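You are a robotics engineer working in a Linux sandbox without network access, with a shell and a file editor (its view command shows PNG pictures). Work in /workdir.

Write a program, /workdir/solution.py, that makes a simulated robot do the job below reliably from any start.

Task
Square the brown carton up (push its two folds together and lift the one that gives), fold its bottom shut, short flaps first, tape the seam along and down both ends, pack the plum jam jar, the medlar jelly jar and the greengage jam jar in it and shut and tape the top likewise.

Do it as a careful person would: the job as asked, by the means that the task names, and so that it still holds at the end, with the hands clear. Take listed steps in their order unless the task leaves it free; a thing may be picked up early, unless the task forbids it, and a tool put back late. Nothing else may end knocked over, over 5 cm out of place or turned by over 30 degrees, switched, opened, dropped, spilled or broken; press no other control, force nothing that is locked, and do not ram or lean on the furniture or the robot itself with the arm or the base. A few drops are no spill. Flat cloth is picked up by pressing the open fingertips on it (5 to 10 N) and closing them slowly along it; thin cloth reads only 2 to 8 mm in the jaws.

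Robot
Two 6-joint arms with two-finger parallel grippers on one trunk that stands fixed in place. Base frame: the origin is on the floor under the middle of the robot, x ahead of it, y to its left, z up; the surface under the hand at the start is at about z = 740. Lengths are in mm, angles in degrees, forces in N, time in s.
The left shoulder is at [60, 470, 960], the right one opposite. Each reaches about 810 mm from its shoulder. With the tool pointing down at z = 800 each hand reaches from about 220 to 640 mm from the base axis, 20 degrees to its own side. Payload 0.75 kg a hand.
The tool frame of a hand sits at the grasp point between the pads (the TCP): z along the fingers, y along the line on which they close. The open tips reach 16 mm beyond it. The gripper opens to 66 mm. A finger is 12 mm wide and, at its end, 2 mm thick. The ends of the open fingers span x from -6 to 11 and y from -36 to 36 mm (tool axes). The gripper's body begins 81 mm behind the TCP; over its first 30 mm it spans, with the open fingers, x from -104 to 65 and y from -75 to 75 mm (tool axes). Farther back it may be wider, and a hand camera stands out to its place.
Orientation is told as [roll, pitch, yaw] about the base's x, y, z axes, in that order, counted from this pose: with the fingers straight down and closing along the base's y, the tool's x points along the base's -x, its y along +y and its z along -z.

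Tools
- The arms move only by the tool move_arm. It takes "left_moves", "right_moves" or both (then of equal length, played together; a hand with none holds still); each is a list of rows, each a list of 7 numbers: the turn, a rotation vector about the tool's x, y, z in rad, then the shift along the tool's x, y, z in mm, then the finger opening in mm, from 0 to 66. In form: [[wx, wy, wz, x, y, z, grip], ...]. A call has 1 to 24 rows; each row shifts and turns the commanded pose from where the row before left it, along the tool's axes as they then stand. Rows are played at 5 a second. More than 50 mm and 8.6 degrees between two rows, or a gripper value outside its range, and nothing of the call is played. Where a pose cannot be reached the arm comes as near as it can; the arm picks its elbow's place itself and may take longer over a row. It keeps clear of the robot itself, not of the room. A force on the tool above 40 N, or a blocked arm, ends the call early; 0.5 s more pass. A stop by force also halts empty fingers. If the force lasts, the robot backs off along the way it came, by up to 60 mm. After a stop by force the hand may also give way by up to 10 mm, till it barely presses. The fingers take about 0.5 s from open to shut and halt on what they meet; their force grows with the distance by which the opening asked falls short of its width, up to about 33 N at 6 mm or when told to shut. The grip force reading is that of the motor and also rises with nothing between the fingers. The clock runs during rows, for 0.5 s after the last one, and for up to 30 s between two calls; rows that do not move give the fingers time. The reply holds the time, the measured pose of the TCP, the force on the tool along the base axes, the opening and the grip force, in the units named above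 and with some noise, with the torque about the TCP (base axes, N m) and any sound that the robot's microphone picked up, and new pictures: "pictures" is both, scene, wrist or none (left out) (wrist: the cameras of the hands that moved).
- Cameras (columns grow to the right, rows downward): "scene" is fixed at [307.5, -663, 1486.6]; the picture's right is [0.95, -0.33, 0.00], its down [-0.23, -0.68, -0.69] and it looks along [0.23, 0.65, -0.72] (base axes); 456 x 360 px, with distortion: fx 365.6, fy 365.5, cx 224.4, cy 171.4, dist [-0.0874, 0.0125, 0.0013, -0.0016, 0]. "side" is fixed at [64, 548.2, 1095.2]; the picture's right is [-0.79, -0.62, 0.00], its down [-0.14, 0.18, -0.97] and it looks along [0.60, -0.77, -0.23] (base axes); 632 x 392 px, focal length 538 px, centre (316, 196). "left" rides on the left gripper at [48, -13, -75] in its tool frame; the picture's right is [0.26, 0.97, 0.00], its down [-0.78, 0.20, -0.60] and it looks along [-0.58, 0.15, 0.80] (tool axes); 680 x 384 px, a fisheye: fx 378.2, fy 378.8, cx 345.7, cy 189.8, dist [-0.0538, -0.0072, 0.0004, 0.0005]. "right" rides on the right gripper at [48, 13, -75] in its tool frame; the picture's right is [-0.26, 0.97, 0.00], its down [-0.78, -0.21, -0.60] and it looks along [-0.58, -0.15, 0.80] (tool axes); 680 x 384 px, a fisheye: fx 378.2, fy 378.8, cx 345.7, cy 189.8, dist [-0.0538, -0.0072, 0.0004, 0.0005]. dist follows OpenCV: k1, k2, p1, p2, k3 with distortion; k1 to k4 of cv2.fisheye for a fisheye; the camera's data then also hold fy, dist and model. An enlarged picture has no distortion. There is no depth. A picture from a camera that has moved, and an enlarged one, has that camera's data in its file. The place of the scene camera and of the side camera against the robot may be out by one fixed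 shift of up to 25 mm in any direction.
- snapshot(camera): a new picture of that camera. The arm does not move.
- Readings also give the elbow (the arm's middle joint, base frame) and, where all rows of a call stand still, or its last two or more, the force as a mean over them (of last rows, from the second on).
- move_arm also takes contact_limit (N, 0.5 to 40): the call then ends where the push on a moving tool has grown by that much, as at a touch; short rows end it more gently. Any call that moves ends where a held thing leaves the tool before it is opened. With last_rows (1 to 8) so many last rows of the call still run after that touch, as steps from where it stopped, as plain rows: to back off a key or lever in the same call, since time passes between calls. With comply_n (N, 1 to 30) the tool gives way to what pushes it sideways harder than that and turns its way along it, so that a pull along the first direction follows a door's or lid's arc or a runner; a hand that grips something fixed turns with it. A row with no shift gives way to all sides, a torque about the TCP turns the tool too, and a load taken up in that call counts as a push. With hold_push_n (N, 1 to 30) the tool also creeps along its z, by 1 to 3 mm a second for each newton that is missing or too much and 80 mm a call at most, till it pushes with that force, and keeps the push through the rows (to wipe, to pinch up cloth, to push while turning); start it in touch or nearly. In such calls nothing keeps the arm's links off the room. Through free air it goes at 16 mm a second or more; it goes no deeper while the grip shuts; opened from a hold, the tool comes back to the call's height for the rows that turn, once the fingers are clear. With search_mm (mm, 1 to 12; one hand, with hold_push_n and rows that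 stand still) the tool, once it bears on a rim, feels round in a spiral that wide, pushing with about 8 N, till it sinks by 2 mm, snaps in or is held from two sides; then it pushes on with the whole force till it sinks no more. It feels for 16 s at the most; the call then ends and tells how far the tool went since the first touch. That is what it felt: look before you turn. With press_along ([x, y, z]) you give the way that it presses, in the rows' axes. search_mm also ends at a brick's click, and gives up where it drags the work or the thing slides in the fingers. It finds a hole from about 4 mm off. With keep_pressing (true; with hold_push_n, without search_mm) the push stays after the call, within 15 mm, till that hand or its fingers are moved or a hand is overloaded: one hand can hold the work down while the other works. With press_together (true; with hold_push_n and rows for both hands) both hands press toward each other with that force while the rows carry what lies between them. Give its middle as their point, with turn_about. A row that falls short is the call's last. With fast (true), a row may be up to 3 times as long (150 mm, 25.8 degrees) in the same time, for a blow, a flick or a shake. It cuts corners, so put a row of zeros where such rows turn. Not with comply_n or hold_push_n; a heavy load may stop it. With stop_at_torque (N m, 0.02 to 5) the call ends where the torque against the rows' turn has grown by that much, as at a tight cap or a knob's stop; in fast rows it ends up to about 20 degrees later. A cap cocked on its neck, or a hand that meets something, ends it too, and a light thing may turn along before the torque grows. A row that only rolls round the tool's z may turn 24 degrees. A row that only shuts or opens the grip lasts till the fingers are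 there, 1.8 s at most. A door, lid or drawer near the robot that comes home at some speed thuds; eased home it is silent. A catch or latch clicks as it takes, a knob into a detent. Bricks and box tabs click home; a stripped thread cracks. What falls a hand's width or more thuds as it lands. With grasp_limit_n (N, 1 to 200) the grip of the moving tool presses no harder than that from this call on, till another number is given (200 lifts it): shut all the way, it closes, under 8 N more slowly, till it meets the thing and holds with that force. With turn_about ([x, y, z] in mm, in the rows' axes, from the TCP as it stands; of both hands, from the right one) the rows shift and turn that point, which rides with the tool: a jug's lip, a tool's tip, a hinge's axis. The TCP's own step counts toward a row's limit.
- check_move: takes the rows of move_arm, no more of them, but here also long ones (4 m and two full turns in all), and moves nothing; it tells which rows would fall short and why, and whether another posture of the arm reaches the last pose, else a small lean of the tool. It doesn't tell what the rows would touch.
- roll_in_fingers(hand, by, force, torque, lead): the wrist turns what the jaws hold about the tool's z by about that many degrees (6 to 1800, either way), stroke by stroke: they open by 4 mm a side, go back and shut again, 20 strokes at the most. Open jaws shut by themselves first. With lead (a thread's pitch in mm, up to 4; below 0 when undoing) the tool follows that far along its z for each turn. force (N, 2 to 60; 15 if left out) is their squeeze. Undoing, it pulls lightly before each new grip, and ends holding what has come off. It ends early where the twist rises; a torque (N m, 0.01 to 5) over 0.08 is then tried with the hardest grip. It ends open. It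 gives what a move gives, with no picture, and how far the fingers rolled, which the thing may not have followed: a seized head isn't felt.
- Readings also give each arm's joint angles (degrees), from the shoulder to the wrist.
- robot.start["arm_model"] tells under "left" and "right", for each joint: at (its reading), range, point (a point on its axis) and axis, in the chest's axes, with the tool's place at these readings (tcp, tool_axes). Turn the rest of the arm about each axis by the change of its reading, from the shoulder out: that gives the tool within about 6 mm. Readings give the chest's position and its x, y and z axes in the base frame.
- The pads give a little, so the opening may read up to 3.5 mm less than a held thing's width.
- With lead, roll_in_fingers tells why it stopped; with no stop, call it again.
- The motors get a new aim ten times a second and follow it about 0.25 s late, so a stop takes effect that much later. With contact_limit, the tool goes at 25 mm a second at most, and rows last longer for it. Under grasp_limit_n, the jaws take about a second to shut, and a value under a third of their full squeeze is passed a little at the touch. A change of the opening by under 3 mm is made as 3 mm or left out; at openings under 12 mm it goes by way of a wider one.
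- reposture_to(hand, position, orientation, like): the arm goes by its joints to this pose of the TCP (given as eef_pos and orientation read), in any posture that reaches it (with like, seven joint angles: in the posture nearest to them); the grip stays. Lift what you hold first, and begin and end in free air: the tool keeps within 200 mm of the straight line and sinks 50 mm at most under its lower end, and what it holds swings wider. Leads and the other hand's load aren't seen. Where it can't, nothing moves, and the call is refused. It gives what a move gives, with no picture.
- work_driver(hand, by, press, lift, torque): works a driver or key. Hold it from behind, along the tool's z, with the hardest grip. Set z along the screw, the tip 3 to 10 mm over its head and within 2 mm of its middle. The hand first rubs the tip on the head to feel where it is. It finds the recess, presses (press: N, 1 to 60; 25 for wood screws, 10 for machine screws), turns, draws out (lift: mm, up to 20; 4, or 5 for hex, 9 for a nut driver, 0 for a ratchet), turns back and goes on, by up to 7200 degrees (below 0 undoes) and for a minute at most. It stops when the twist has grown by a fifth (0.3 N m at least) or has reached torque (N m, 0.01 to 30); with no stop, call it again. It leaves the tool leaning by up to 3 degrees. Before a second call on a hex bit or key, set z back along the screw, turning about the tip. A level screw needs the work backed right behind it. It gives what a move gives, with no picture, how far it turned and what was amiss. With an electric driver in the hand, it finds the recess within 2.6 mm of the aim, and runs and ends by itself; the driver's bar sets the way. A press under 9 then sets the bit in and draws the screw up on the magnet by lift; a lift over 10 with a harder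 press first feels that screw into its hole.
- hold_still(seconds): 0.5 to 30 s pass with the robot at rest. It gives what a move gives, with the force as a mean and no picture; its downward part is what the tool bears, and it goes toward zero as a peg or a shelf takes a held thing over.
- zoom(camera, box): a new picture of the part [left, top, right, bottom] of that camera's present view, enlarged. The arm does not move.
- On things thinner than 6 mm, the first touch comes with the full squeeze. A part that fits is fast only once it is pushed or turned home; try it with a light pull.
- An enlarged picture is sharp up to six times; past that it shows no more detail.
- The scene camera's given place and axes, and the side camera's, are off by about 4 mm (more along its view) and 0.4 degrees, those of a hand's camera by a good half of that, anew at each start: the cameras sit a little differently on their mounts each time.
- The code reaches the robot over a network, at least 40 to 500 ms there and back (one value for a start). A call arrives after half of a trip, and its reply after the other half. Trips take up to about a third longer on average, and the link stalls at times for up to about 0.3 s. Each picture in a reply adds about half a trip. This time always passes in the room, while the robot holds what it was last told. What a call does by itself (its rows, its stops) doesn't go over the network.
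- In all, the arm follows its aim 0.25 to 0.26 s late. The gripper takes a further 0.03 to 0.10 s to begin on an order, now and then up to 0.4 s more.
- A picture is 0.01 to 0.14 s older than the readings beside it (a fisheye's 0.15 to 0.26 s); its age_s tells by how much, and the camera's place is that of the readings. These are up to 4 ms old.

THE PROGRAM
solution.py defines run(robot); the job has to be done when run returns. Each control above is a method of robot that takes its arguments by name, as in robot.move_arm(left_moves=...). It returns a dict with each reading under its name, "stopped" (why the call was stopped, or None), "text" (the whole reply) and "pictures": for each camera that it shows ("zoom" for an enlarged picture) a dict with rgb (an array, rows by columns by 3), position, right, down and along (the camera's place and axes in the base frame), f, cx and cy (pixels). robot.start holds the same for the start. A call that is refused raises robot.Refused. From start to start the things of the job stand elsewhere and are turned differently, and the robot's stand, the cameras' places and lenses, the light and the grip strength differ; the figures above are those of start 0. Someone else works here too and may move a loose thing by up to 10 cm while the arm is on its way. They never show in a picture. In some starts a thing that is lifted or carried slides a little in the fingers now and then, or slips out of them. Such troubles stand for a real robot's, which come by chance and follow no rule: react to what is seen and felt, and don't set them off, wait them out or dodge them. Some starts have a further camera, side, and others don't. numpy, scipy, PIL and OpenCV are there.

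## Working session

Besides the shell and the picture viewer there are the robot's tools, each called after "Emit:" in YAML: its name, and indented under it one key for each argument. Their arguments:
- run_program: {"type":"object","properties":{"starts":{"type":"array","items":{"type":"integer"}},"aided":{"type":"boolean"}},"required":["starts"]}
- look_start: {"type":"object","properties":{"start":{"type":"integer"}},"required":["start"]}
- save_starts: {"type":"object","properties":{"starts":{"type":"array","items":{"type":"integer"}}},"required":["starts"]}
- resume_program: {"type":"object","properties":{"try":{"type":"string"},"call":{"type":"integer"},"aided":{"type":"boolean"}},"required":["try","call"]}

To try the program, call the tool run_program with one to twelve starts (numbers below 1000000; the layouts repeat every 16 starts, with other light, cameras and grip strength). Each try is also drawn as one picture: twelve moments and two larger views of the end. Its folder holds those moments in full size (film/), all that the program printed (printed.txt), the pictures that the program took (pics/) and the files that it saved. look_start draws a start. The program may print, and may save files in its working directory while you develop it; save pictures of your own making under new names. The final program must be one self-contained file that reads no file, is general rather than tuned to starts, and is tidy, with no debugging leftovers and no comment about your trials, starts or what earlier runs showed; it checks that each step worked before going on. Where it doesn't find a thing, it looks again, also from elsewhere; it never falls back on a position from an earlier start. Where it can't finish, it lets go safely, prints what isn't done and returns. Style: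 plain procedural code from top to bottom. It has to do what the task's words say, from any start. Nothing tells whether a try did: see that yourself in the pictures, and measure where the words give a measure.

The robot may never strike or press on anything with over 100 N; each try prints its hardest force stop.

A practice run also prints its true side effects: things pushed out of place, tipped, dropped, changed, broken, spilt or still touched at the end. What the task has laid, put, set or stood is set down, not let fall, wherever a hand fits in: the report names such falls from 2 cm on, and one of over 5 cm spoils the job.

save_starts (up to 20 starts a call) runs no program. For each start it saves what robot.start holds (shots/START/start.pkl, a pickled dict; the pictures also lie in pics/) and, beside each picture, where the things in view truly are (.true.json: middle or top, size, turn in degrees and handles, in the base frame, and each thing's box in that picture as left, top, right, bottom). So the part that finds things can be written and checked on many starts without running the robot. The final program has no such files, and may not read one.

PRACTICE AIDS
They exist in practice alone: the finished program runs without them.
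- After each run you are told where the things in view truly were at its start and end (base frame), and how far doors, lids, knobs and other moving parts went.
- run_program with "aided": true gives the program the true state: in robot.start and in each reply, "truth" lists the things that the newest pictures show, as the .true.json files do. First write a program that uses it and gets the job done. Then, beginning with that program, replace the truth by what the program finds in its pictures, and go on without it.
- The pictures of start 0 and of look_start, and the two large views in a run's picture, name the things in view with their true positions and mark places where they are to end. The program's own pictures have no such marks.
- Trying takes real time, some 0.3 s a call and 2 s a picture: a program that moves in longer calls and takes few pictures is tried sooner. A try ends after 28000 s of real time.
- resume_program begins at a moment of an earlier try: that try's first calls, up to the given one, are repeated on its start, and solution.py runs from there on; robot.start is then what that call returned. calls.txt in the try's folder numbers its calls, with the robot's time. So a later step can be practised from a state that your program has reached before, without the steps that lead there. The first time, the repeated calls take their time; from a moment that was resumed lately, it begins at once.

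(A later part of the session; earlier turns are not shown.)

```bash
cd /workdir; wc -l src/*; cat dev/dr.sh; cat dev/mk.py; cat dev/dry.py
```

```text
  202 src/a_base.py
  317 src/b_motion.py
  412 src/c_vision.py
  107 src/d_looking.py
   89 src/d_start.py
  206 src/d_up.py
  133 src/e_box.py
  111 src/f_flaps.py
  229 src/g_jars.py
  311 src/h_tape.py
   69 src/i_job.py
 2186 total
for s in ${@:-0 6 13 14}; do echo == $s; python3 dev/dry.py 063_start$s 2>&1 | grep -E "HIT|posture|Trouble|Error|REACH|line " | sed -E 's/. carton:-[0-9]+ //g' | grep -E "^HIT (. |arms)|^[^H]" | cut -c1-130 | sort | uniq -c | sort -rn | head -24; done
"""python3 dev/mk.py EXP1,EXP2 [runs/X/ck_name.pkl] : builds the dev solution.py, prints the resume call"""
import sys,glob,pickle,base64,os,re
src=''.join(open(f).read() for f in sorted(glob.glob('/workdir/src/[a-y]_*.py')))
state=''
if len(sys.argv)>2:
    s=pickle.load(open(sys.argv[2],'rb')); t=s[0]['reply']['time_s']; pickle.dump(s,open('/tmp/ck.pkl','wb')); s[0].pop('reply'); state=base64.b64encode(pickle.dumps(s)).decode()
    d=os.path.dirname(sys.argv[2]); c=[l.split()[0] for l in open(d+'/calls.txt') if abs(float(l.split()[1])-t)<.06]; print('resume',os.path.basename(d),c)
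open('/workdir/solution.py','w').write(src+open('/workdir/dev/h.py').read()+'STATE=%r\n'%state+''.join(open('/workdir/dev/%s.py'%f).read() for f in sys.argv[1].split(',')))
"""python3 dev/dry.py RUNDIR : dry run of dev/zf.py after find_things on the saved views of a 063 run"""
import sys,os,pickle,subprocess
subprocess.run('python3 dev/mk.py yt,zf',shell=True,cwd='/workdir')
src=open('/workdir/dev/fake.py').read(); d=sys.argv[1]
raw=pickle.load(open('/workdir/runs/%s/raw.pkl'%d,'rb')); pickle.dump((0,raw[0][2]) and ({},raw[0][2]),open('/tmp/ck0.pkl','wb')); sys.argv[1]='/tmp/ck0.pkl'
exec(src[:src.index("run(Fake())")])
_ex=experiment
def overview(b): return [make_view(*x[:3]) for x in raw[:4]]
def calibration_views(t,c): return [make_view(*x[:3]) for x in raw[4:]]
def survey(*a,**k): pass
def locate_jar(h,n,*a): return True
def recheck(*h): pass
def look_for_packed_jars(): pass
def fit_gun(v,p,y): return S.gun,1
def locate_gun(): S.gun_home=S.gun_home or S.gun
def touch_down0(): pass
def take_hold(h,t): S.held[h]=t
def width(h): return 50
def touch_down(*hs): return {h:aimed(h)[0][2]-2 for h in hs}
def tape_shows(h,p,b,e): [face(h,p.mean(0),x,e,250) for x in b]; return True
def experiment():
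    global sight_flat_carton
    find_things(); sight_flat_carton=lambda n:0; _ex()
run(Fake()); print(open('log.txt').read())
```

```bash
cd /workdir; cat src/h_tape.py src/i_job.py
```

```text
# ---------------------------------------------------------------- the tape gun

GUN_WEIGHT, ROLLER = 4.7, 12.0
GUN_EASE, FULL_GRIP = 17, 200  # An easy grip lets the gun droop all the way.
GUN_BALLS = np.array([(-104 + u, 57 + v, 0, 40) for u in (-20, 20) for v in (-20, 20)] + [
    (0, 5, 14, 20), (0, 5, -12, 20), (-35, 20, 0, 28), (-150, 0, -18, 14)] + [(u, 32, 0, 19) for u in (-180, -215, -250, -280)], float)

# Taken from above, the gun droops in the fingers till its handle's tail rests under the gripper's body.
# In the gun's frame: the fingertips as they take it and as they hold it, and the point that it turns about.
GUN_TAKEN, GUN_HELD, GUN_PIVOT, DROOP = vec(-181, 32, -25), vec(-180, 33, -23), vec(-189, 32, -12), 45
GUN_AXES = tool_axes(X * sin(DROOP) - Z * cos(DROOP), X).T
GUN_SWINGS = (0, -3, 3, -6, 6, -9, 9, -12, 12)  # Turns that may keep the wrist off its limit.
SQUINT = vec(1, 2, 2, 1, 0, 0)  # So much of the seat that the camera sees at first is put down to its mount.
ODD_SEATS = [vec(-4 - .6 * slide, 0, 2 + slide, 0, rise, 0) for slide in (0, 12, 24) for rise in (5, 20, 35)]


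def gun_at(x, y, yaw):
    """The pose of the gun as it lies with its middle at a place."""
    return vec(x, y, TABLE + 30) - turn(Z * yaw) @ GUN_MIDDLE, turn(Z * yaw)


def put_gun(pose):
    S.gun, S.things["gun"] = pose, [(gun_middle(pose), pose[1], vec(154, 63, 29))]


def twist_of(axes, push):
    """How a press with the roller and the gun's own weight turn it in the soft pads, in tool axes."""
    torque = np.cross(axes @ S.point["right"], -push) + np.cross(axes @ S.load["right"][:, :3].mean(0), -Z * GUN_WEIGHT)
    twist = 18 * torque @ axes[:, 2] / 1000
    return turn(vec(0, .8 * max(twist - 4, 0), twist))


def held_gun(x, twist):
    """The gun's pose in tool axes, if it is shifted and turned by x from its usual seat and twisted."""
    axes = twist @ turn(x[3:]) @ GUN_AXES
    return GUN_AXES @ (GUN_PIVOT - GUN_HELD) + x[:3] - axes @ GUN_PIVOT, axes


def seat_gun(x):
    S.seat, (roller, axes) = x, held_gun(x, np.eye(3))
    S.point["right"], S.load["right"], S.weight["right"] = roller, carried(GUN_BALLS, (roller, axes)), GUN_WEIGHT


def see_gun():
    """Finds in the right hand's own picture how the gun sits in its fingers."""
    view = look("right")
    view.clear[:] = 1
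    p, R = where("right")
    twist = twist_of(R, S.push["right"])

    def fit(seat):
        def model(view, x):
            roller, axes = held_gun(seat + x, twist)
            return view, solids((p + R @ roller, R @ axes), GUN_PARTS)

        x, _, share = fit_outline([view], model, vec(4, 2, 4, 5, 5, 8), (24, 16, 10, 6, 4, 2.5, 1.5, 1.5))
        return seat + x, share

    seat, share = fit(np.zeros(6))
    if share < .8:
        seat, share = max((seat, share + .08), *map(fit, ODD_SEATS), key=lambda found: found[1])
    note("   seat", seat, share, S.reply["right_grip_force"])  #D
    if share > .6:
        seat_gun(seat - S.squint)
    if share <= .6 or abs(GUN_AXES[:, 2] @ S.seat[:3]) > 16:
        raise Trouble("the tape gun does not sit in the fingers as it should")


def roller_at(s, height, pitch, press=0, down=0):
    """The right hand's waypoint for the roller at s along the seam and at a height over the flaps.

    pitch is how steeply the gun points down; the roller presses along the seam and downward.
    """
    along, left = seam()
    nose, push = along * cos(pitch) - Z * sin(pitch), along * press - Z * down
    gun = np.column_stack([nose, np.cross(nose, left), -left])
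    roller, axes = held_gun(S.seat, twist_of(gun @ GUN_AXES.T, push))
    R = gun @ axes.T
    return goal("right", (S.box.middle + along * s + Z * (HALF_HEIGHT + height) - R @ roller, R), None, push)


def roll(*steps, pressing=None, times=1):
    """Rolls along steps of roller_at; then trims the orders, except in the direction of pressing."""
    glide(*[roller_at(*step) for step in steps], speed=4, spin=2.5)
    for _ in range(times if pressing is not None else 0):
        if correct("right", 2.5, .6, pressing) > 1.5 and times > 1:
            glide(goal("right"), goal("right"))
    note(steps[-1], "lag", np.round(np.array([seam()[0], Z, -seam()[1]]) @ lag("right")))  #D
    roller_truth()  #D


def fit_gun(views, place, yaw):
    def model(view, x):
        return view, solids(gun_at(*vec(*place[:2], yaw) + x), GUN_PARTS + [GUN_HUB])

    x, _, share = fit_outline(views, model, vec(8, 8, 3), (16, 10, 6, 4, 2.5, 1.5))
    note("gun", vec(*place[:2], yaw) + x, x, share, D.last.get("red tape gun", {}).get("centre"), D.last.get("red tape gun", {}).get("yaw"))  #D
    return gun_at(*vec(*place[:2], yaw) + x), share


def gun_middle(pose):
    return pose[0] + pose[1] @ GUN_MIDDLE


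def locate_gun():
    """Finds the gun where it was left, or else farther and farther round about."""
    views, thought = [], gun_middle(S.gun)
    for target, bearing, distance, reach in ((thought, 150, 320, 130), (thought, 200, 420, 200), (thought, 110, 480, 300),
                                             (vec(450, -450, TABLE), 200, 480, 400), (vec(500, -200, TABLE), -90, 480, 400)):
        face("right", target, bearing, 72, distance)
        views.append(look("right"))
        place, yaw, score = search(views, GUN_MARKS, target, reach, range(0, 360, 4))
        pose, share = fit_gun(views, place, yaw)
        if score > .3 and share > .6:
            if S.gun_home is None or norm(gun_middle(pose) - thought) > 40 and not S.gun_astray:
                S.gun_home = pose
            put_gun(pose)
            return
    raise Trouble("the tape gun is not to be seen")


def gun_grasp(swing):
    return S.gun[0] + S.gun[1] @ GUN_TAKEN, S.gun[1] @ tool_axes(-Z, heading(swing))


def fetch_gun():
    locate_gun()
    swing, (_, q) = first_that_works(
        lambda swing: posture("right", [[moved(gun_grasp(swing), Z * 90), gun_grasp(swing)]], 44, but=["gun"], spare=4), GUN_SWINGS)
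    travel("right", q, 44)
    seen, share = fit_gun([look("right")], gun_middle(S.gun), azimuth(S.gun[1][:, 0]))
    if (share < .6 or norm(gun_middle(seen) - gun_middle(S.gun)) > 12) and S.tries < 2:
        raise Trouble("the tape gun is not where it was")
    pose = gun_grasp(swing)
    go("right", moved(pose, Z * 55))
    settle("right")
    go("right", pose, speed=10)
    settle("right")
    take_hold("right", "tape gun", grasp_limit_n=GUN_EASE)
    del S.things["gun"]
    S.gun_astray, S.squint = True, np.zeros(6)
    S.weight["right"], S.load["right"] = GUN_WEIGHT / 2, NOWHERE
    go("right", moved(pose, Z * 200), speed=8)
    seat_gun(S.squint)
    grip("right", 0, grasp_limit_n=FULL_GRIP)
    see_gun()
    if S.seat[4] > 5:
        grip("right", 0, grasp_limit_n=GUN_EASE * .7)
        wait(1)
        grip("right", 0, grasp_limit_n=FULL_GRIP)
        see_gun()
    S.squint = np.clip(S.seat, -SQUINT, SQUINT)
    seat_gun(S.seat - S.squint)


def return_gun():
    """Sets the gun's nose down first and lowers its handle."""
    middle, (roller, axes) = gun_middle(S.gun_home), held_gun(S.seat * vec(1, 0, 1, 0, 1, 0), np.eye(3))
    held, hanging = -roller @ axes, DROOP - S.seat[4]

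    def pose(swing, droop, height=0):
        axes, edge = turn(Z * swing) @ S.gun_home[1], vec(8, 0, -28)
        return (middle + axes @ (edge - GUN_MIDDLE + Z * height) + turn(axes[:, 1] * droop) @ axes @ (held - edge),
                axes @ tool_axes(-Z, X))

    swing, (_, q) = first_that_works(
        lambda swing: posture("right", [[pose(swing, hanging, 50), pose(swing, 20), pose(swing, 0)]], 18, spare=4), GUN_SWINGS)
    travel("right", q, pace=.6)
    settle("right")
    go("right", pose(swing, hanging), speed=8)
    S.weight["right"] = GUN_WEIGHT / 2
    go("right", pose(swing, hanging * 2 / 3), pose(swing, hanging / 3), speed=8)
    S.weight["right"] = 0
    go("right", pose(swing, 0, -1), speed=8)
    settle("right")
    let_go("right", 44)
    shift("right", Z * 100)
    axes = turn(Z * swing) @ S.gun_home[1]
    put_gun((middle - axes @ GUN_MIDDLE, axes))
    S.gun_astray = False


def stow_gun():
    """Sees to it that the gun lies where it was found."""
    for _ in range(3):
        S.gun_astray = True
        locate_gun()
        if norm(gun_middle(S.gun) - gun_middle(S.gun_home)) < 30 and norm(turn_of(S.gun[1] @ S.gun_home[1].T)) < 20:
            return
        fetch_gun()
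        return_gun()
    raise Trouble("the tape gun does not lie in its place")


def lift_left():
    slacken("left")
    p, R = aimed("left")
    glide(goal("left", (p + Z * 8, R), None, STILL), goal("left", (p + Z * 50 - R[:, 2] * 25, R)))


def hold_long_flaps():
    """The left fingertips press both long flaps shut near the robot's end of the seam."""
    along, left = seam()
    spot = S.box.middle + Z * HALF_HEIGHT - along * 55
    choices = [leaning(-along, 35, camera) for camera in (along, -along)]
    number, q = posture("left", [[(spot + Z * z, axes) for z in (80, 0)] for axes in choices], but=["carton"])
    travel("left", q, 46)
    recheck("left")
    go("left", (spot + Z * 48, choices[number]))
    settle("left")
    glide(*[goal("left", (spot + Z * z, choices[number]), opening, -Z * push)
            for z, opening, push in ((22, 46, 10), (10, 34, 14), (1, 24, 17))], speed=4)
    settle("left", most=5)
    truth("held")  #D
    set_flaps(90, left, -left)


def hold_carton():
    """The left fingertips press the carton on the table, beside the seam."""
    along, left = seam()
    pose = S.box.middle + Z * HALF_HEIGHT + along * 30 + left * 50, leaning(Y, 40, -Y)
    travel("left", posture("left", [[moved(pose, Z * 60), pose]], 0, but=["carton"])[1], 0)
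    go("left", moved(pose, Z * 8))
    glide(goal("left", pose, None, -Z * 16), speed=3)


def lay_tape():
    """Rolls up the far wall, along the seam and down the near wall, and tips the gun to cut."""
    along, left = seam()
    wall = LENGTH / 2 + CARD + ROLLER
    way = [(135, 0, 90), (wall, -45, 90), (wall, 12, 90), (20, 12, 85), (-60, 12, 60), (-wall, 12, 30), (-wall, -48, 32), (-wall - 8, -48, 70)]
    travel("right", posture("right", [[roller_at(*step)["right"][0] for step in way]], 18, but=["carton"])[1], pace=.6)
    see_gun()
    hold_long_flaps()
    roll((wall + 9, -45, 90), pressing=STILL, times=2)
    roll((wall, -45, 90, -1), (wall, -45, 90, -5), pressing=along, times=2)
    roll((wall, -25, 90, -5, -1), pressing=along)
    roll((wall, -6, 90, -3, -1.5), pressing=along)
    slacken("right")
    roll((113, 3, 90, -2.5, -1.5), (106, 10, 90, -2.5, -1.5), (101, 13, 90, -2.5, -1), (92, 13, 90, -2))
    roll((84, ROLLER, 90, -1.5, 4), pressing=Z)
    see_gun()
    roll((8, ROLLER, 89, -1.5, 4), pressing=Z)
    lift_left()
    hold_carton()
    roll((-40, ROLLER, 65, -1.5, 3), pressing=Z)
    see_gun()
    roll((-80, ROLLER, 48, -1.5, 3), pressing=Z)
    slacken("right")
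    roll((-96, 13, 40, -2.5), (-112, 12, 30, -2.5))
    for height in (-20, -27, -34):
        roll((-120, 4, 25, -1, 1), (-120, height, 25, 0, 1))
        see_gun()
        roll((-wall, height, 25, 5), pressing=along, times=2)
        if lag("right") @ along < 12:
            break
        slacken("right")
        roll((-100, 14, 25), (-122, 14, 25))
    else:
        raise Trouble("the roller does not stay on the near wall")
    see_gun()
    roll((-wall, -17, 25, 6), pressing=along, times=2)
    for height, pitch in ((-25, 25), (-36, 26), (-48, 29)):
        roll((-wall, height, pitch, 5.5, 1), pressing=along)
        see_gun()
    roll(*[(-wall - max(0, 24.5 * sin(pitch) - 11.5 * cos(pitch) - ROLLER), -48, pitch, 3) for pitch in (40, 52, 60, 70)])
    slacken("right")
    roll((-150, -48, 70), (-150, 30, 60))
    lift_left()


def tape_shows(hand, points, bearings, elevation):
    """Whether the carton is warmer in colour at all the points than to both sides of them."""
    left, taped = seam()[1], np.zeros(len(points), bool)
    for bearing in bearings:
        face(hand, points[~taped].mean(0), bearing, elevation, 250)
        view = look(hand)
        uv = project(view, points + vec(-42, -10, 10, 42)[:, None, None] * left)
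        warmth, clear = sample(view.warmth, uv), sample(view.clear, uv).min(0) > .99
        contrast = warmth[1:3].min(0) - warmth[::3].max(0)
        note("tape", np.round(contrast * 100 * clear))  #D
        taped |= clear & (contrast > .12)
        if taped.all():
            return True
    return False


def is_taped():
    along, left = seam()
    top, down = S.box.middle + Z * HALF_HEIGHT, row(-Z * 10, -Z * 38, 8)
    bearing, end = azimuth(along), along * (LENGTH / 2 + CARD)
    rest("right")
    so_far = (tape_shows("left", top - end + down, bearing + vec(150, 175), 40)
              and tape_shows("left", top + row(-along * 90, along * 90, 13), bearing + vec(160, 115, 90), 75))
    rest("left")
    return so_far and tape_shows("right", top + end + down, bearing + vec(-40, -15), 50)


def tape_seam():
    along, left = seam()
    if not (S.tries and is_taped()):
        stand_at(work_place(), WORK_BEARING, upper_end(S.box))
        fetch_gun()
        lay_tape()
        return_gun()
        survey()
        if not is_taped():
            raise Trouble("the tape does not cover the seam and both ends")
    set_flaps(90, along, -along, left, -left)


# ---------------------------------------------------------------- the job

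def raise_hand(hand):
    p, R = aimed(hand)
    for way in (Z * 60 - R[:, 2] * 30, Z * 60, -R[:, 2] * 40):
        try:
            return glide(goal(hand, push=STILL), goal(hand, (p + way, R)), speed=10)
        except Trouble:
            pass


def back_off():
    """Takes the hands off the work, puts back what they hold and brings the arms to rest."""
    slacken(*HANDS)
    glide({hand: (None, None, STILL) for hand in HANDS})
    for hand in HANDS:
        thing = S.held[hand]
        if thing == "jar" and not S.weight[hand]:
            put_jar(S.taken[0], jar_at(where(hand)[0]))
        if thing == "tape gun" and not S.weight[hand]:
            put_gun(gun_at(*where(hand)[0][:2], azimuth(S.gun[1][:, 0])))
        if thing == "carton" or not S.weight[hand]:
            let_go(hand, max(S.opening[hand], min(width(hand) + 20, 66)))
        raise_hand(hand)
    for hand in HANDS:
        if S.held[hand] == "jar":
            set_jar_down(hand, S.jars[S.taken[0]], S.taken[1])
        if S.held[hand] == "tape gun":
            rest("left")
            return_gun()
        rest(hand)


def attempt(step):
    """Does a step. Where it goes wrong, backs off, looks at the carton anew and tries again. Tells whether it is done."""
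    for S.tries in range(8):
        try:
            if S.tries:
                back_off()
            if S.tries and step is not find_things:
                survey(12, 12)
            step()
            return True
        except (Trouble, S.robot.Refused) as trouble:
            print("Trouble: %s." % trouble)
            note("TROUBLE", step.__name__, str(trouble), "t", str(S.reply["time_s"]))  #D
    return False


STEPS = (("find the things", find_things), ("move the jars aside", park_jars), ("lay the carton ready", place_flat_carton),
         ("square it up", square_up), ("stand it bottom up", lambda: stand_at(work_place(), WORK_BEARING, -1)),
         ("fold its bottom shut", lambda: shut_flaps(-1)), ("tape its bottom", tape_seam), ("pack the jars", pack_jars),
         ("fold its top shut", lambda: shut_flaps(1)), ("tape its top", tape_seam), ("put the tape gun back", stow_gun))


def run(robot):
    begin(robot)
    done = 0
    done = resumed()  #D
    while done < len(STEPS) and attempt(STEPS[done][1]):
        done += 1
        checkpoint(done)  #D
    print("Not done: %s." % ", ".join(words for words, _ in STEPS[done:]) if STEPS[done:] else "The carton is packed and taped.")
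    try:
        back_off() if STEPS[done:] else rest(*HANDS)
    except (Trouble, robot.Refused) as trouble:
        print("The arms stay where they are: %s." % trouble)
```

```bash
cd /workdir; cat src/a_base.py src/b_motion.py
```

```text
"""Sets up the brown carton, tapes its bottom, packs the three jars and tapes its top.

Lengths are in mm and angles in degrees. A pose is (p, R): the point midway between the
fingertips and the tool's axes as columns, both in the room as the calibrated arms see it.
"""
from types import SimpleNamespace

import cv2
import numpy as np
from scipy.optimize import least_squares
from scipy.spatial import ConvexHull
from scipy.spatial.transform import Rotation

X, Y, Z, STILL = np.eye(4, 3)
HANDS = ("left", "right")
OTHER = {"left": "right", "right": "left"}
SIDE = {"left": 1, "right": -1}
TABLE = 740.0

# What the program knows as it goes: the robot, its last reply, the calibration, the things.
S = SimpleNamespace()


class Trouble(Exception):
    """A step did not work."""


# ---------------------------------------------------------------- geometry

CROSS = np.cross(np.eye(3), np.eye(3)[:, None]).reshape(3, 9)


def vec(*values):
    return np.array(values, float)


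def norm(v):
    return np.sqrt(np.square(v).sum(-1))


def unit(v):
    return v / norm(v)[..., None]


def level(v):
    return v * vec(1, 1, 0)


def sin(a):
    return np.sin(np.radians(a))


def cos(a):
    return np.cos(np.radians(a))


def azimuth(v):
    return np.degrees(np.arctan2(v[1], v[0]))


def wrap(a, period=360):
    return (a + period / 2) % period - period / 2


def turn(w):
    """The rotation matrices of rotation vectors in degrees."""
    angle = norm(w)[..., None, None] + 1e-12
    K = (w @ CROSS).reshape(w.shape[:-1] + (3, 3)) / angle
    return np.eye(3) + sin(angle) * K + (1 - cos(angle)) * K @ K


def turn_of(R):
    return Rotation.from_matrix(R).as_rotvec(degrees=True)


def heading(a):
    return vec(cos(a), sin(a), 0)


def tool_axes(z, x):
    """The tool's axes with the fingers along z and the camera as nearly toward x as can be."""
    z = unit(z)
    x = unit(x - z * (x @ z))
    return np.column_stack([x, np.cross(z, x), z])


def leaning(toward, tilt, camera):
    """The tool's axes, leaning by tilt from upright so that the hand lies toward a level direction."""
    return tool_axes(-toward * sin(tilt) - Z * cos(tilt), camera)


def moved(pose, shift):
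    return pose[0] + shift, pose[1]


def between(a, b, share):
    return a[0] + (b[0] - a[0]) * share, turn(turn_of(b[1] @ a[1].T) * share) @ a[1]


def block_distance(points, block):
    """Signed distances of points from a block, given as (middle, axes, half sizes)."""
    middle, axes, half = block
    d = np.abs((points - middle) @ axes) - half
    return norm(np.maximum(d, 0)) + np.minimum(d.max(-1), 0)


# ---------------------------------------------------------------- the arms' model

SHOULDER = {"left": vec(60, 470, 960), "right": vec(60, -470, 960)}
UPPER_ARM, FOREARM, WRIST_TO_TCP, TCP_TO_TIP = vec(60, 0, 300), 300.0, 199.8, vec(2.5, 0, 16)
JOINT_LOW, JOINT_HIGH = vec(-175, -104, 20, -175, -105, -175), vec(175, 70, 178, 175, 126, 175)
TOOL_DOWN = np.diag([-1., 1., -1.])
DECK = (vec(-110, 0, 803), np.eye(3), vec(300, 700, 30))

# Balls (x, y, z from the tips in tool axes, radius) that fill a finger and the rest of the hand.
FINGER_BALLS = np.array([(3, 1, -3, 3), (-3, 1, -3, 3), (0, 4, -14, 7), (8, 8, -30, 8), (-8, 8, -30, 8),
                         (15, 12, -48, 10), (-15, 12, -48, 10), (16, 15, -70, 13), (-16, 15, -70, 13)], float)
HAND_BALLS = np.array([(-2, y, -106, 23) for y in (-55, -20, 20, 55)] + [
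    (-89, -8, -133, 27), (-89, 8, -133, 27), (-47, 0, -128, 20), (-2, 0, -146, 36), (-2, 0, -186, 34),
    (-2, 0, -216, 36), (52, 13, -94, 14), (33, 13, -98, 9)], float)


def links(hand, q):
    """TCP, tool axes, elbow and wrist of an ideal arm at joint angles q, or at each row of them."""
    q1, q2, q3, q4, q5, q6 = np.moveaxis(q, -1, 0)[..., None]
    s = -SIDE[hand]
    R = turn(Z * s * q1)
    elbow = SHOULDER[hand] + R @ turn(Y * q2) @ UPPER_ARM
    R = R @ turn(Y * (q2 + q3 - 90))
    wrist = elbow + R[..., 0] * FOREARM
    R = R @ turn(X * s * q4) @ turn(Y * q5) @ turn(X * s * q6) @ turn(Y * 90)
    return wrist + R[..., 2] * WRIST_TO_TCP, R, elbow, wrist


def ideal_joints(hand, tcp, R, flip):
    """Joint angles of an ideal arm for a pose, and the mm by which it is too short. flip: sign of joint 5."""
    s = -SIDE[hand]
    w = tcp - R[:, 2] * WRIST_TO_TCP - SHOULDER[hand]
    a, b = norm(UPPER_ARM), FOREARM
    d = np.clip(norm(w), 30, a + b - 1)
    crank = np.degrees(np.arctan2(UPPER_ARM[0], UPPER_ARM[2]))
    q2 = np.degrees(np.arctan2(norm(w[:2]), w[2]) - np.arccos((a * a + d * d - b * b) / (2 * a * d))) - crank
    q3 = 180 - np.degrees(np.arccos((a * a + b * b - d * d) / (2 * a * b))) + crank
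    M = (turn(Z * azimuth(w)) @ turn(Y * (q2 + q3 - 90))).T @ R @ turn(Y * -90)
    q5 = flip * np.degrees(np.arccos(np.clip(M[0, 0], -1, 1)))
    q4, q6 = azimuth(flip * vec(-M[2, 0], M[1, 0])), azimuth(flip * vec(M[0, 2], M[0, 1]))
    return vec(s * azimuth(w), q2, q3, s * q4, q5, s * q6), norm(w) - d


def true_pose(hand, q, errors=None):
    """Where the fingertips are at joint readings q.

    An arm's errors are three rows: joint offsets, the shift and turn of its base, those of its camera.
    """
    errors = S.errors[hand] if errors is None else errors
    tcp, R = links(hand, q + errors[0])[:2]
    W = turn(errors[1, 3:])
    return SHOULDER[hand] + (tcp + R @ TCP_TO_TIP - SHOULDER[hand]) @ W.T + errors[1, :3], W @ R


def joints_for(hand, pose, flip):
    """Joint readings that put the fingertips at a pose, and the room left to the nearest limit."""
    errors = S.errors[hand]
    W = turn(errors[1, 3:]).T
    tcp = SHOULDER[hand] + W @ (pose[0] - pose[1] @ TCP_TO_TIP - errors[1, :3] - SHOULDER[hand])
    q, short = ideal_joints(hand, tcp, W @ pose[1], flip)
    q = q - errors[0]
    return q, min((q - JOINT_LOW).min(), (JOINT_HIGH - q).min(), flip * q[4] - 3) - abs(short)


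def flip_of(q):
    return 1 if q[4] >= 0 else -1


def carried(balls, pose):
    """Balls given in tool axes, in the room."""
    centres = balls[:, :3] @ np.swapaxes(pose[1], -1, -2) + pose[0][..., None, :]
    return np.concatenate([centres, np.broadcast_to(balls[:, 3:], centres.shape[:-1] + (1,))], -1)


def hand_balls(hand, opening):
    finger = FINGER_BALLS + vec(0, opening / 2, 0, 0)
    return np.vstack([finger, finger * vec(1, -1, 1, 1), HAND_BALLS * vec(1, -SIDE[hand], 1, 1)])


def arm_balls(hand, q, opening):
    """Balls that fill the fingers, the hand, the arm and what it carries."""
    _, _, elbow, wrist = links(hand, q + S.errors[hand][0])
    arm = [wrist + (elbow - wrist) * t for t in np.linspace(.12, 1, 7)]
    arm = np.stack(arm + [elbow + (SHOULDER[hand] - elbow) * t for t in (.15, .3, .45)], -2)
    pose = true_pose(hand, q)
    return np.concatenate([carried(hand_balls(hand, opening), pose), np.insert(arm, 3, 34, -1),
                           carried(S.load[hand], pose)], -2)


def ball_gap(a, b):
    return (norm(a[..., None, :3] - b[..., None, :, :3]) - a[..., None, 3] - b[..., None, :, 3]).min((-1, -2))


def block_gap(balls, blocks):
    return np.min([(block_distance(balls[..., :3], b) - balls[..., 3]).min(-1) for b in blocks], 0)


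# ---------------------------------------------------------------- readings

def read_pose(reply, hand):
    """The TCP's pose as the motors tell it."""
    R = Rotation.from_euler("xyz", reply[hand + "_orientation"], degrees=True).as_matrix() @ TOOL_DOWN
    return np.array(reply[hand + "_eef_pos"], float), R


def read_joints(reply, hand):
    coarse = np.delete(np.array(reply[hand + "_joint angles"], float), 2)
    fine = ideal_joints(hand, *read_pose(reply, hand), flip_of(coarse))[0]
    return np.r_[np.clip(fine[:3], coarse[:3] - .05, coarse[:3] + .05), coarse[3:]]


def take(reply):
    S.reply = reply
    S.joints = {hand: read_joints(reply, hand) for hand in HANDS}
    return reply


def where(hand):
    return true_pose(hand, S.joints[hand])


def aimed(hand):
    return true_pose(hand, S.aim[hand])


def lag(hand):
    """How far the fingertips are from where they are told to be."""
    return where(hand)[0] - aimed(hand)[0]


def width(hand):
    return S.reply[hand + "_gripper_width"]


def wait(seconds):
    take(S.robot.hold_still(seconds=seconds))


# ---------------------------------------------------------------- moving

JOINT_FRICTION, JOINT_STIFFNESS = vec(.1, .55, .45, .28, .22, .17), vec(1.25, 4.6, 4, 1.2, 1.2, .2)
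NOTHING, NOWHERE = np.zeros((0, 4)), np.zeros((1, 4))
HELD_WIDTHS = {"carton": (1.4, 5), "tape gun": (17, 28), "jar": (42, 54)}


def strain(hand, q, force, point):
    """How far the joints must be ordered on to exert a force at a point given in tool axes."""
    p, R = true_pose(hand, q + np.eye(7, 6) * .1)
    places = p + R @ point
    return (places[:6] - places[6]) @ force / np.radians(.1) / 1000 / JOINT_STIFFNESS


def command_for(hand, q):
    """The order that brings the joints to q in spite of their friction, their sag and what they bear."""
    S.lead[hand] = np.clip(S.lead[hand] + (q - S.aim[hand]) / .2, -1, 1)
    S.aim[hand] = q
    sag = vec(0, .7 * sin(q[1] + 11) + .9 * sin(q[1] + q[2]) - .35, .45 * sin(q[1] + q[2]), 0, 0, 0)
    if S.weight[hand]:
        sag -= strain(hand, q, Z * S.weight[hand], S.load[hand][:, :3].mean(0))
    return q + S.lead[hand] * JOINT_FRICTION + S.trim[hand] - sag + strain(hand, q, S.push[hand], S.point[hand])


def start_afresh(hand):
    """Takes the place where the arm stands as its aim."""
    S.aim[hand], S.command[hand] = S.joints[hand], links(hand, S.joints[hand])[:2]
    S.lead[hand], S.trim[hand], S.push[hand], S.unsure[hand] = np.zeros(6), np.zeros(6), STILL, True


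def reposture(hand, q):
    tcp, R = links(hand, q)[:2]
    angles = Rotation.from_matrix(R @ TOOL_DOWN).as_euler("xyz", degrees=True)
    take(S.robot.reposture_to(hand=hand, position=tcp.tolist(), orientation=angles.tolist(), like=np.insert(q, 2, 0).tolist()))
    S.aim[hand], S.command[hand], S.unsure[hand] = q, (tcp, R), False


def play(track, **options):
    """Plays a track: for each row, by hand, joint angles, an opening and a push. Tells whether it ran to its end."""
    rows = {hand: [] for hand in track[0]}
    for step in track:
        old = dict(S.command)
        for hand, (q, S.opening[hand], S.push[hand]) in step.items():
            S.command[hand] = links(hand, command_for(hand, q))[:2]
        parts = int(max(max(norm(S.command[h][0] - old[h][0]) / 49, norm(turn_of(S.command[h][1] @ old[h][1].T)) / 8.4)
                        for h in step)) + 1
        for hand in step:
            poses = [between(old[hand], S.command[hand], k / parts) for k in range(parts + 1)]
            rows[hand] += [[*np.radians(turn_of(a[1].T @ b[1])).tolist(), *((b[0] - a[0]) @ a[1]).tolist(), float(S.opening[hand])]
                           for a, b in zip(poses, poses[1:])]
    count = len(next(iter(rows.values())))
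    for part in np.array_split(np.arange(count), (count + 23) // 24):
        reply = take(S.robot.move_arm(**{h + "_moves": [r[i] for i in part] for h, r in rows.items()}, **options))
        stopped = reply["stopped"] or "out of reach" in reply["text"]
        if stopped:
            note("STOP", reply["stopped"] or [t for t in reply["text"].split("\n") if "out of reach" in t])  #D
            for hand in HANDS if reply["stopped"] else rows:
                start_afresh(hand)
        for hand in rows:
            if S.weight[hand] and (width(hand) < HELD_WIDTHS[S.held[hand]][0] / 2 or "left the tool" in str(stopped)):
                S.weight[hand] = 0
                raise Trouble("the %s has slipped out of the fingers" % S.held[hand])
        if stopped:
            return False
    return True


def goal(hand, pose=None, opening=None, push=None):
    """A waypoint: a hand's pose, opening and the force that it exerts. What is left out stays."""
    return {hand: (pose, opening, push)}


def glide(*waypoints, speed=20, spin=5, **options):
    """Moves the fingertips along straight lines. speed and spin are the most mm and degrees of a row."""
    hands = [h for h in HANDS if any(h in w for w in waypoints)]
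    now, track = {h: (aimed(h), S.opening[h], S.push[h]) for h in hands}, []
    for waypoint in waypoints:
        then = {h: [old if new is None else new for old, new in zip(now[h], waypoint.get(h, now[h]))] for h in hands}
        count = int(max(max(norm(then[h][0][0] - now[h][0][0]) / speed, norm(then[h][2] - now[h][2]) / 2.5,
                            norm(turn_of(then[h][0][1] @ now[h][0][1].T)) / spin) for h in hands) + .99)
        for share in np.linspace(0, 1, max(count, 1) + 1)[1:]:
            found = {h: joints_for(h, between(now[h][0], then[h][0], share), flip_of(S.aim[h])) for h in hands}
            last = {h: track[-1][h][0] if track else S.aim[h] for h in hands}
            if any(room < 0 or np.abs(q - last[h]).max() > 90 for h, (q, room) in found.items()):
                note("REACH", found)  #D
                raise Trouble("a move is out of the arm's reach")
            track.append({h: (found[h][0], then[h][1], now[h][2] + (then[h][2] - now[h][2]) * share) for h in hands})
        now = then
    return play(track, **options)


def go(hand, *poses, **options):
    return glide(*[goal(hand, pose) for pose in poses], **options)


def shift(hand, by, **options):
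    return go(hand, moved(aimed(hand), by), **options)


def grip(hand, opening, **options):
    return glide(*[goal(hand, opening=opening)] * 2, **options)


def take_hold(hand, thing, **options):
    grip(hand, 0, **options)
    note("hold", thing, width(hand), lag(hand))  #D
    if not HELD_WIDTHS[thing][0] < width(hand) < HELD_WIDTHS[thing][1]:
        raise Trouble("the fingers have missed the %s" % thing)
    S.held[hand] = thing


def let_go(hand, opening):
    S.held[hand], S.load[hand], S.weight[hand], S.point[hand] = None, NOTHING, 0, STILL
    grip(hand, opening)


def touch_down(*hands):
    """Lowers the fingertips till they bear on something. Returns the heights at which they do."""
    for _ in range(9):
        sinking = [h for h in hands if lag(h)[2] + S.reply[h + "_ft_force"][2] < 16]
        if sinking:
            glide({h: (moved(aimed(h), -Z * 2.5), None, None) for h in sinking})
    note("touch", *[(where(h)[0][2], lag(h)[2], S.reply[h + "_ft_force"][2]) for h in hands])  #D
    return {h: where(h)[0][2] for h in hands}


def correct(hand, most, gain=.9, way=None):
    """Trims a hand's orders by what it falls short of its aim, but not the way it pushes. Returns that, in mm."""
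    p, R = where(hand)
    way = S.push[hand] / (norm(S.push[hand]) + 1e-9) if way is None else way
    off = lag(hand) + (R - aimed(hand)[1]) @ S.point[hand]
    short = S.aim[hand] - joints_for(hand, (p - way * (off @ way), R), flip_of(S.aim[hand]))[0]
    off = norm(off - way * (off @ way))
    if off > 1.5:
        S.trim[hand] = np.clip(S.trim[hand] + short * gain, -most, most)
        S.lead[hand] = np.clip(S.lead[hand] + short / .1, -1, 1)
    return off


def settle(*hands, most=2):
    """Trims the orders, by at most so many degrees, till the hands stand where they are aimed."""
    for _ in range(3):
        off = [goal(h) for h in hands if correct(h, most) > 1.5]
        if not off:
            return
        glide(*[dict(item for waypoint in off for item in waypoint.items())] * 2)


def slacken(*hands):
    for hand in hands:
        S.trim[hand] = np.zeros(6)


def force_through(*waypoints, **options):
    """Moves along waypoints against a load, trimming the orders at each."""
    for waypoint in waypoints:
        if not glide(waypoint, **options):
            raise Trouble("a hand is blocked")
        for hand in waypoint:
            correct(hand, vec(7, 3, 3, 4, 6, 4), .7)


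# ---------------------------------------------------------------- finding a way

FIXED = [DECK, (vec(0, 0, TABLE - 50), np.eye(3), vec(2000, 2000, 50)), (vec(-220, 0, 1200), np.eye(3), vec(80, 150, 400))] + [
    (p - Z * 60, np.eye(3), vec(60, 80, 80)) for p in SHOULDER.values()]
PACE = vec(6, 5, 6, 9, 8, 12)
REST = vec(10, -25, 85, 0, 95, 10)


def obstacles(*but):
    return FIXED + [block for name, blocks in S.things.items() if name not in but for block in blocks]


def clearance(hand, q, opening, blocks, other=None):
    """The gap between an arm at q and the blocks or the other arm."""
    balls = arm_balls(hand, q, opening)
    other = arm_balls(OTHER[hand], S.aim[OTHER[hand]], S.opening[OTHER[hand]]) if other is None else other
    return np.minimum(block_gap(balls, blocks), ball_gap(balls, other) - 12)


def joint_line(a, b, pace=PACE):
    return np.linspace(a, b, int(np.abs((b - a) / pace).max()) + 2)[1:]


def find_way(hand, end, opening):
    """Corners of a free path of the joints, found by growing two random trees toward each other."""
    blocks, start = obstacles(), S.aim[hand]
    ends = np.array([start, end])
    snug = np.minimum(clearance(hand, ends, opening, blocks), 22) - 2

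    def free(a, b):
        q = joint_line(a, b, PACE / 4)
        away = np.abs((q[:, None] - ends) / PACE).max(-1)
        return (clearance(hand, q, opening, blocks) > np.minimum((snug + 4 * away).min(1), 20)).all()

    trees, random = [[[start]], [[end]]], np.random.default_rng(1)
    way = [start, end] if free(start, end) else None
    for attempt in range(1500):
        if way:
            break
        mine, theirs = trees[attempt % 2], trees[1 - attempt % 2]
        middle = start + (end - start) * random.random()
        target = middle + (REST - middle) * random.random() * vec(1, 1, 1, .3, .3, .3) + random.normal(size=6) * PACE * 3
        branch = min(mine, key=lambda b: norm((b[-1] - target) / PACE))
        new = joint_line(branch[-1], np.clip(target, JOINT_LOW + 4, JOINT_HIGH - 4), PACE * random.uniform(1, 6))[0]
        if abs(new[4]) > 12 and free(branch[-1], new):
            mine.append(branch + [new])
            other = min(theirs, key=lambda b: norm((b[-1] - new) / PACE))
            if free(new, other[-1]):
                way = (mine[-1] + other[::-1])[::1 if attempt % 2 == 0 else -1]
    if not way:
        raise Trouble("no free way for the %s arm" % hand)
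    corners = [0]
    while corners[-1] < len(way) - 1:
        here = corners[-1]
        corners.append(next(k for k in range(len(way) - 1, here, -1) if k == here + 1 or free(way[here], way[k])))
    return [way[k] for k in corners]


def travel(hand, q, opening=None, pace=1.0):
    """Takes an arm through free air to joint angles q."""
    opening = S.opening[hand] if opening is None else opening
    for _ in range(2):
        if S.unsure[hand]:
            reposture(hand, S.joints[hand])
        S.trim[hand] = np.zeros(6)
        corners = find_way(hand, q, max(opening, S.opening[hand]))
        steps = np.vstack([joint_line(a, b, PACE * pace) for a, b in zip(corners, corners[1:])])
        steps = steps[np.abs(steps[:, 4]) > min(6, abs(q[4]) - .1)]
        flips = np.flatnonzero(np.diff(np.sign(np.r_[S.aim[hand][4], steps[:, 4]])))
        for k, part in enumerate(np.split(steps, flips)):
            if k:
                reposture(hand, part[0])
            if len(part) and not play([{hand: (step, opening, STILL)} for step in part]):
                break
        else:
            return
    raise Trouble("the %s arm was stopped on its way" % hand)


def rest(*hands):
    for hand in hands:
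        travel(hand, REST)


def posture(hand, ways, opening=66, but=(), other=None, least=-1e9, spare=1):
    """Of several ways, each a list of poses, the one that the arm follows with most room.

    Returns its number and the joint angles at its first pose. least is the gap that it has to keep,
    spare the degrees to the joints' limits.
    """
    best, blocks = (-1e9, None, None), [b for b in obstacles(*but) if b is not FIXED[1]]
    for number, poses in enumerate(ways):
        for flip in (1, -1):
            q, room = map(np.array, zip(*[joints_for(hand, pose, flip) for pose in poses]))
            if room.min() < spare or np.abs(np.diff(q, axis=0)).max(initial=0) > 100:
                continue
            gap = clearance(hand, q, opening, blocks, other).min()
            score = min(room.min(), 15) + 2 * min(gap, 12) - .01 * np.abs(q[0] - S.aim[hand]).sum()
            if gap > least and score > best[0]:
                best = score, number, q[0]
    if best[1] is None:
        raise Trouble("the %s arm cannot reach" % hand)
    best[0] > 25 or note("posture", hand, *best)  #D
    return best[1:]


def first_that_works(plan, choices):
    for choice in choices:
        try:
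            return choice, plan(choice)
        except Trouble:
            pass
    raise Trouble("the arm has no room or reach for a step")
```

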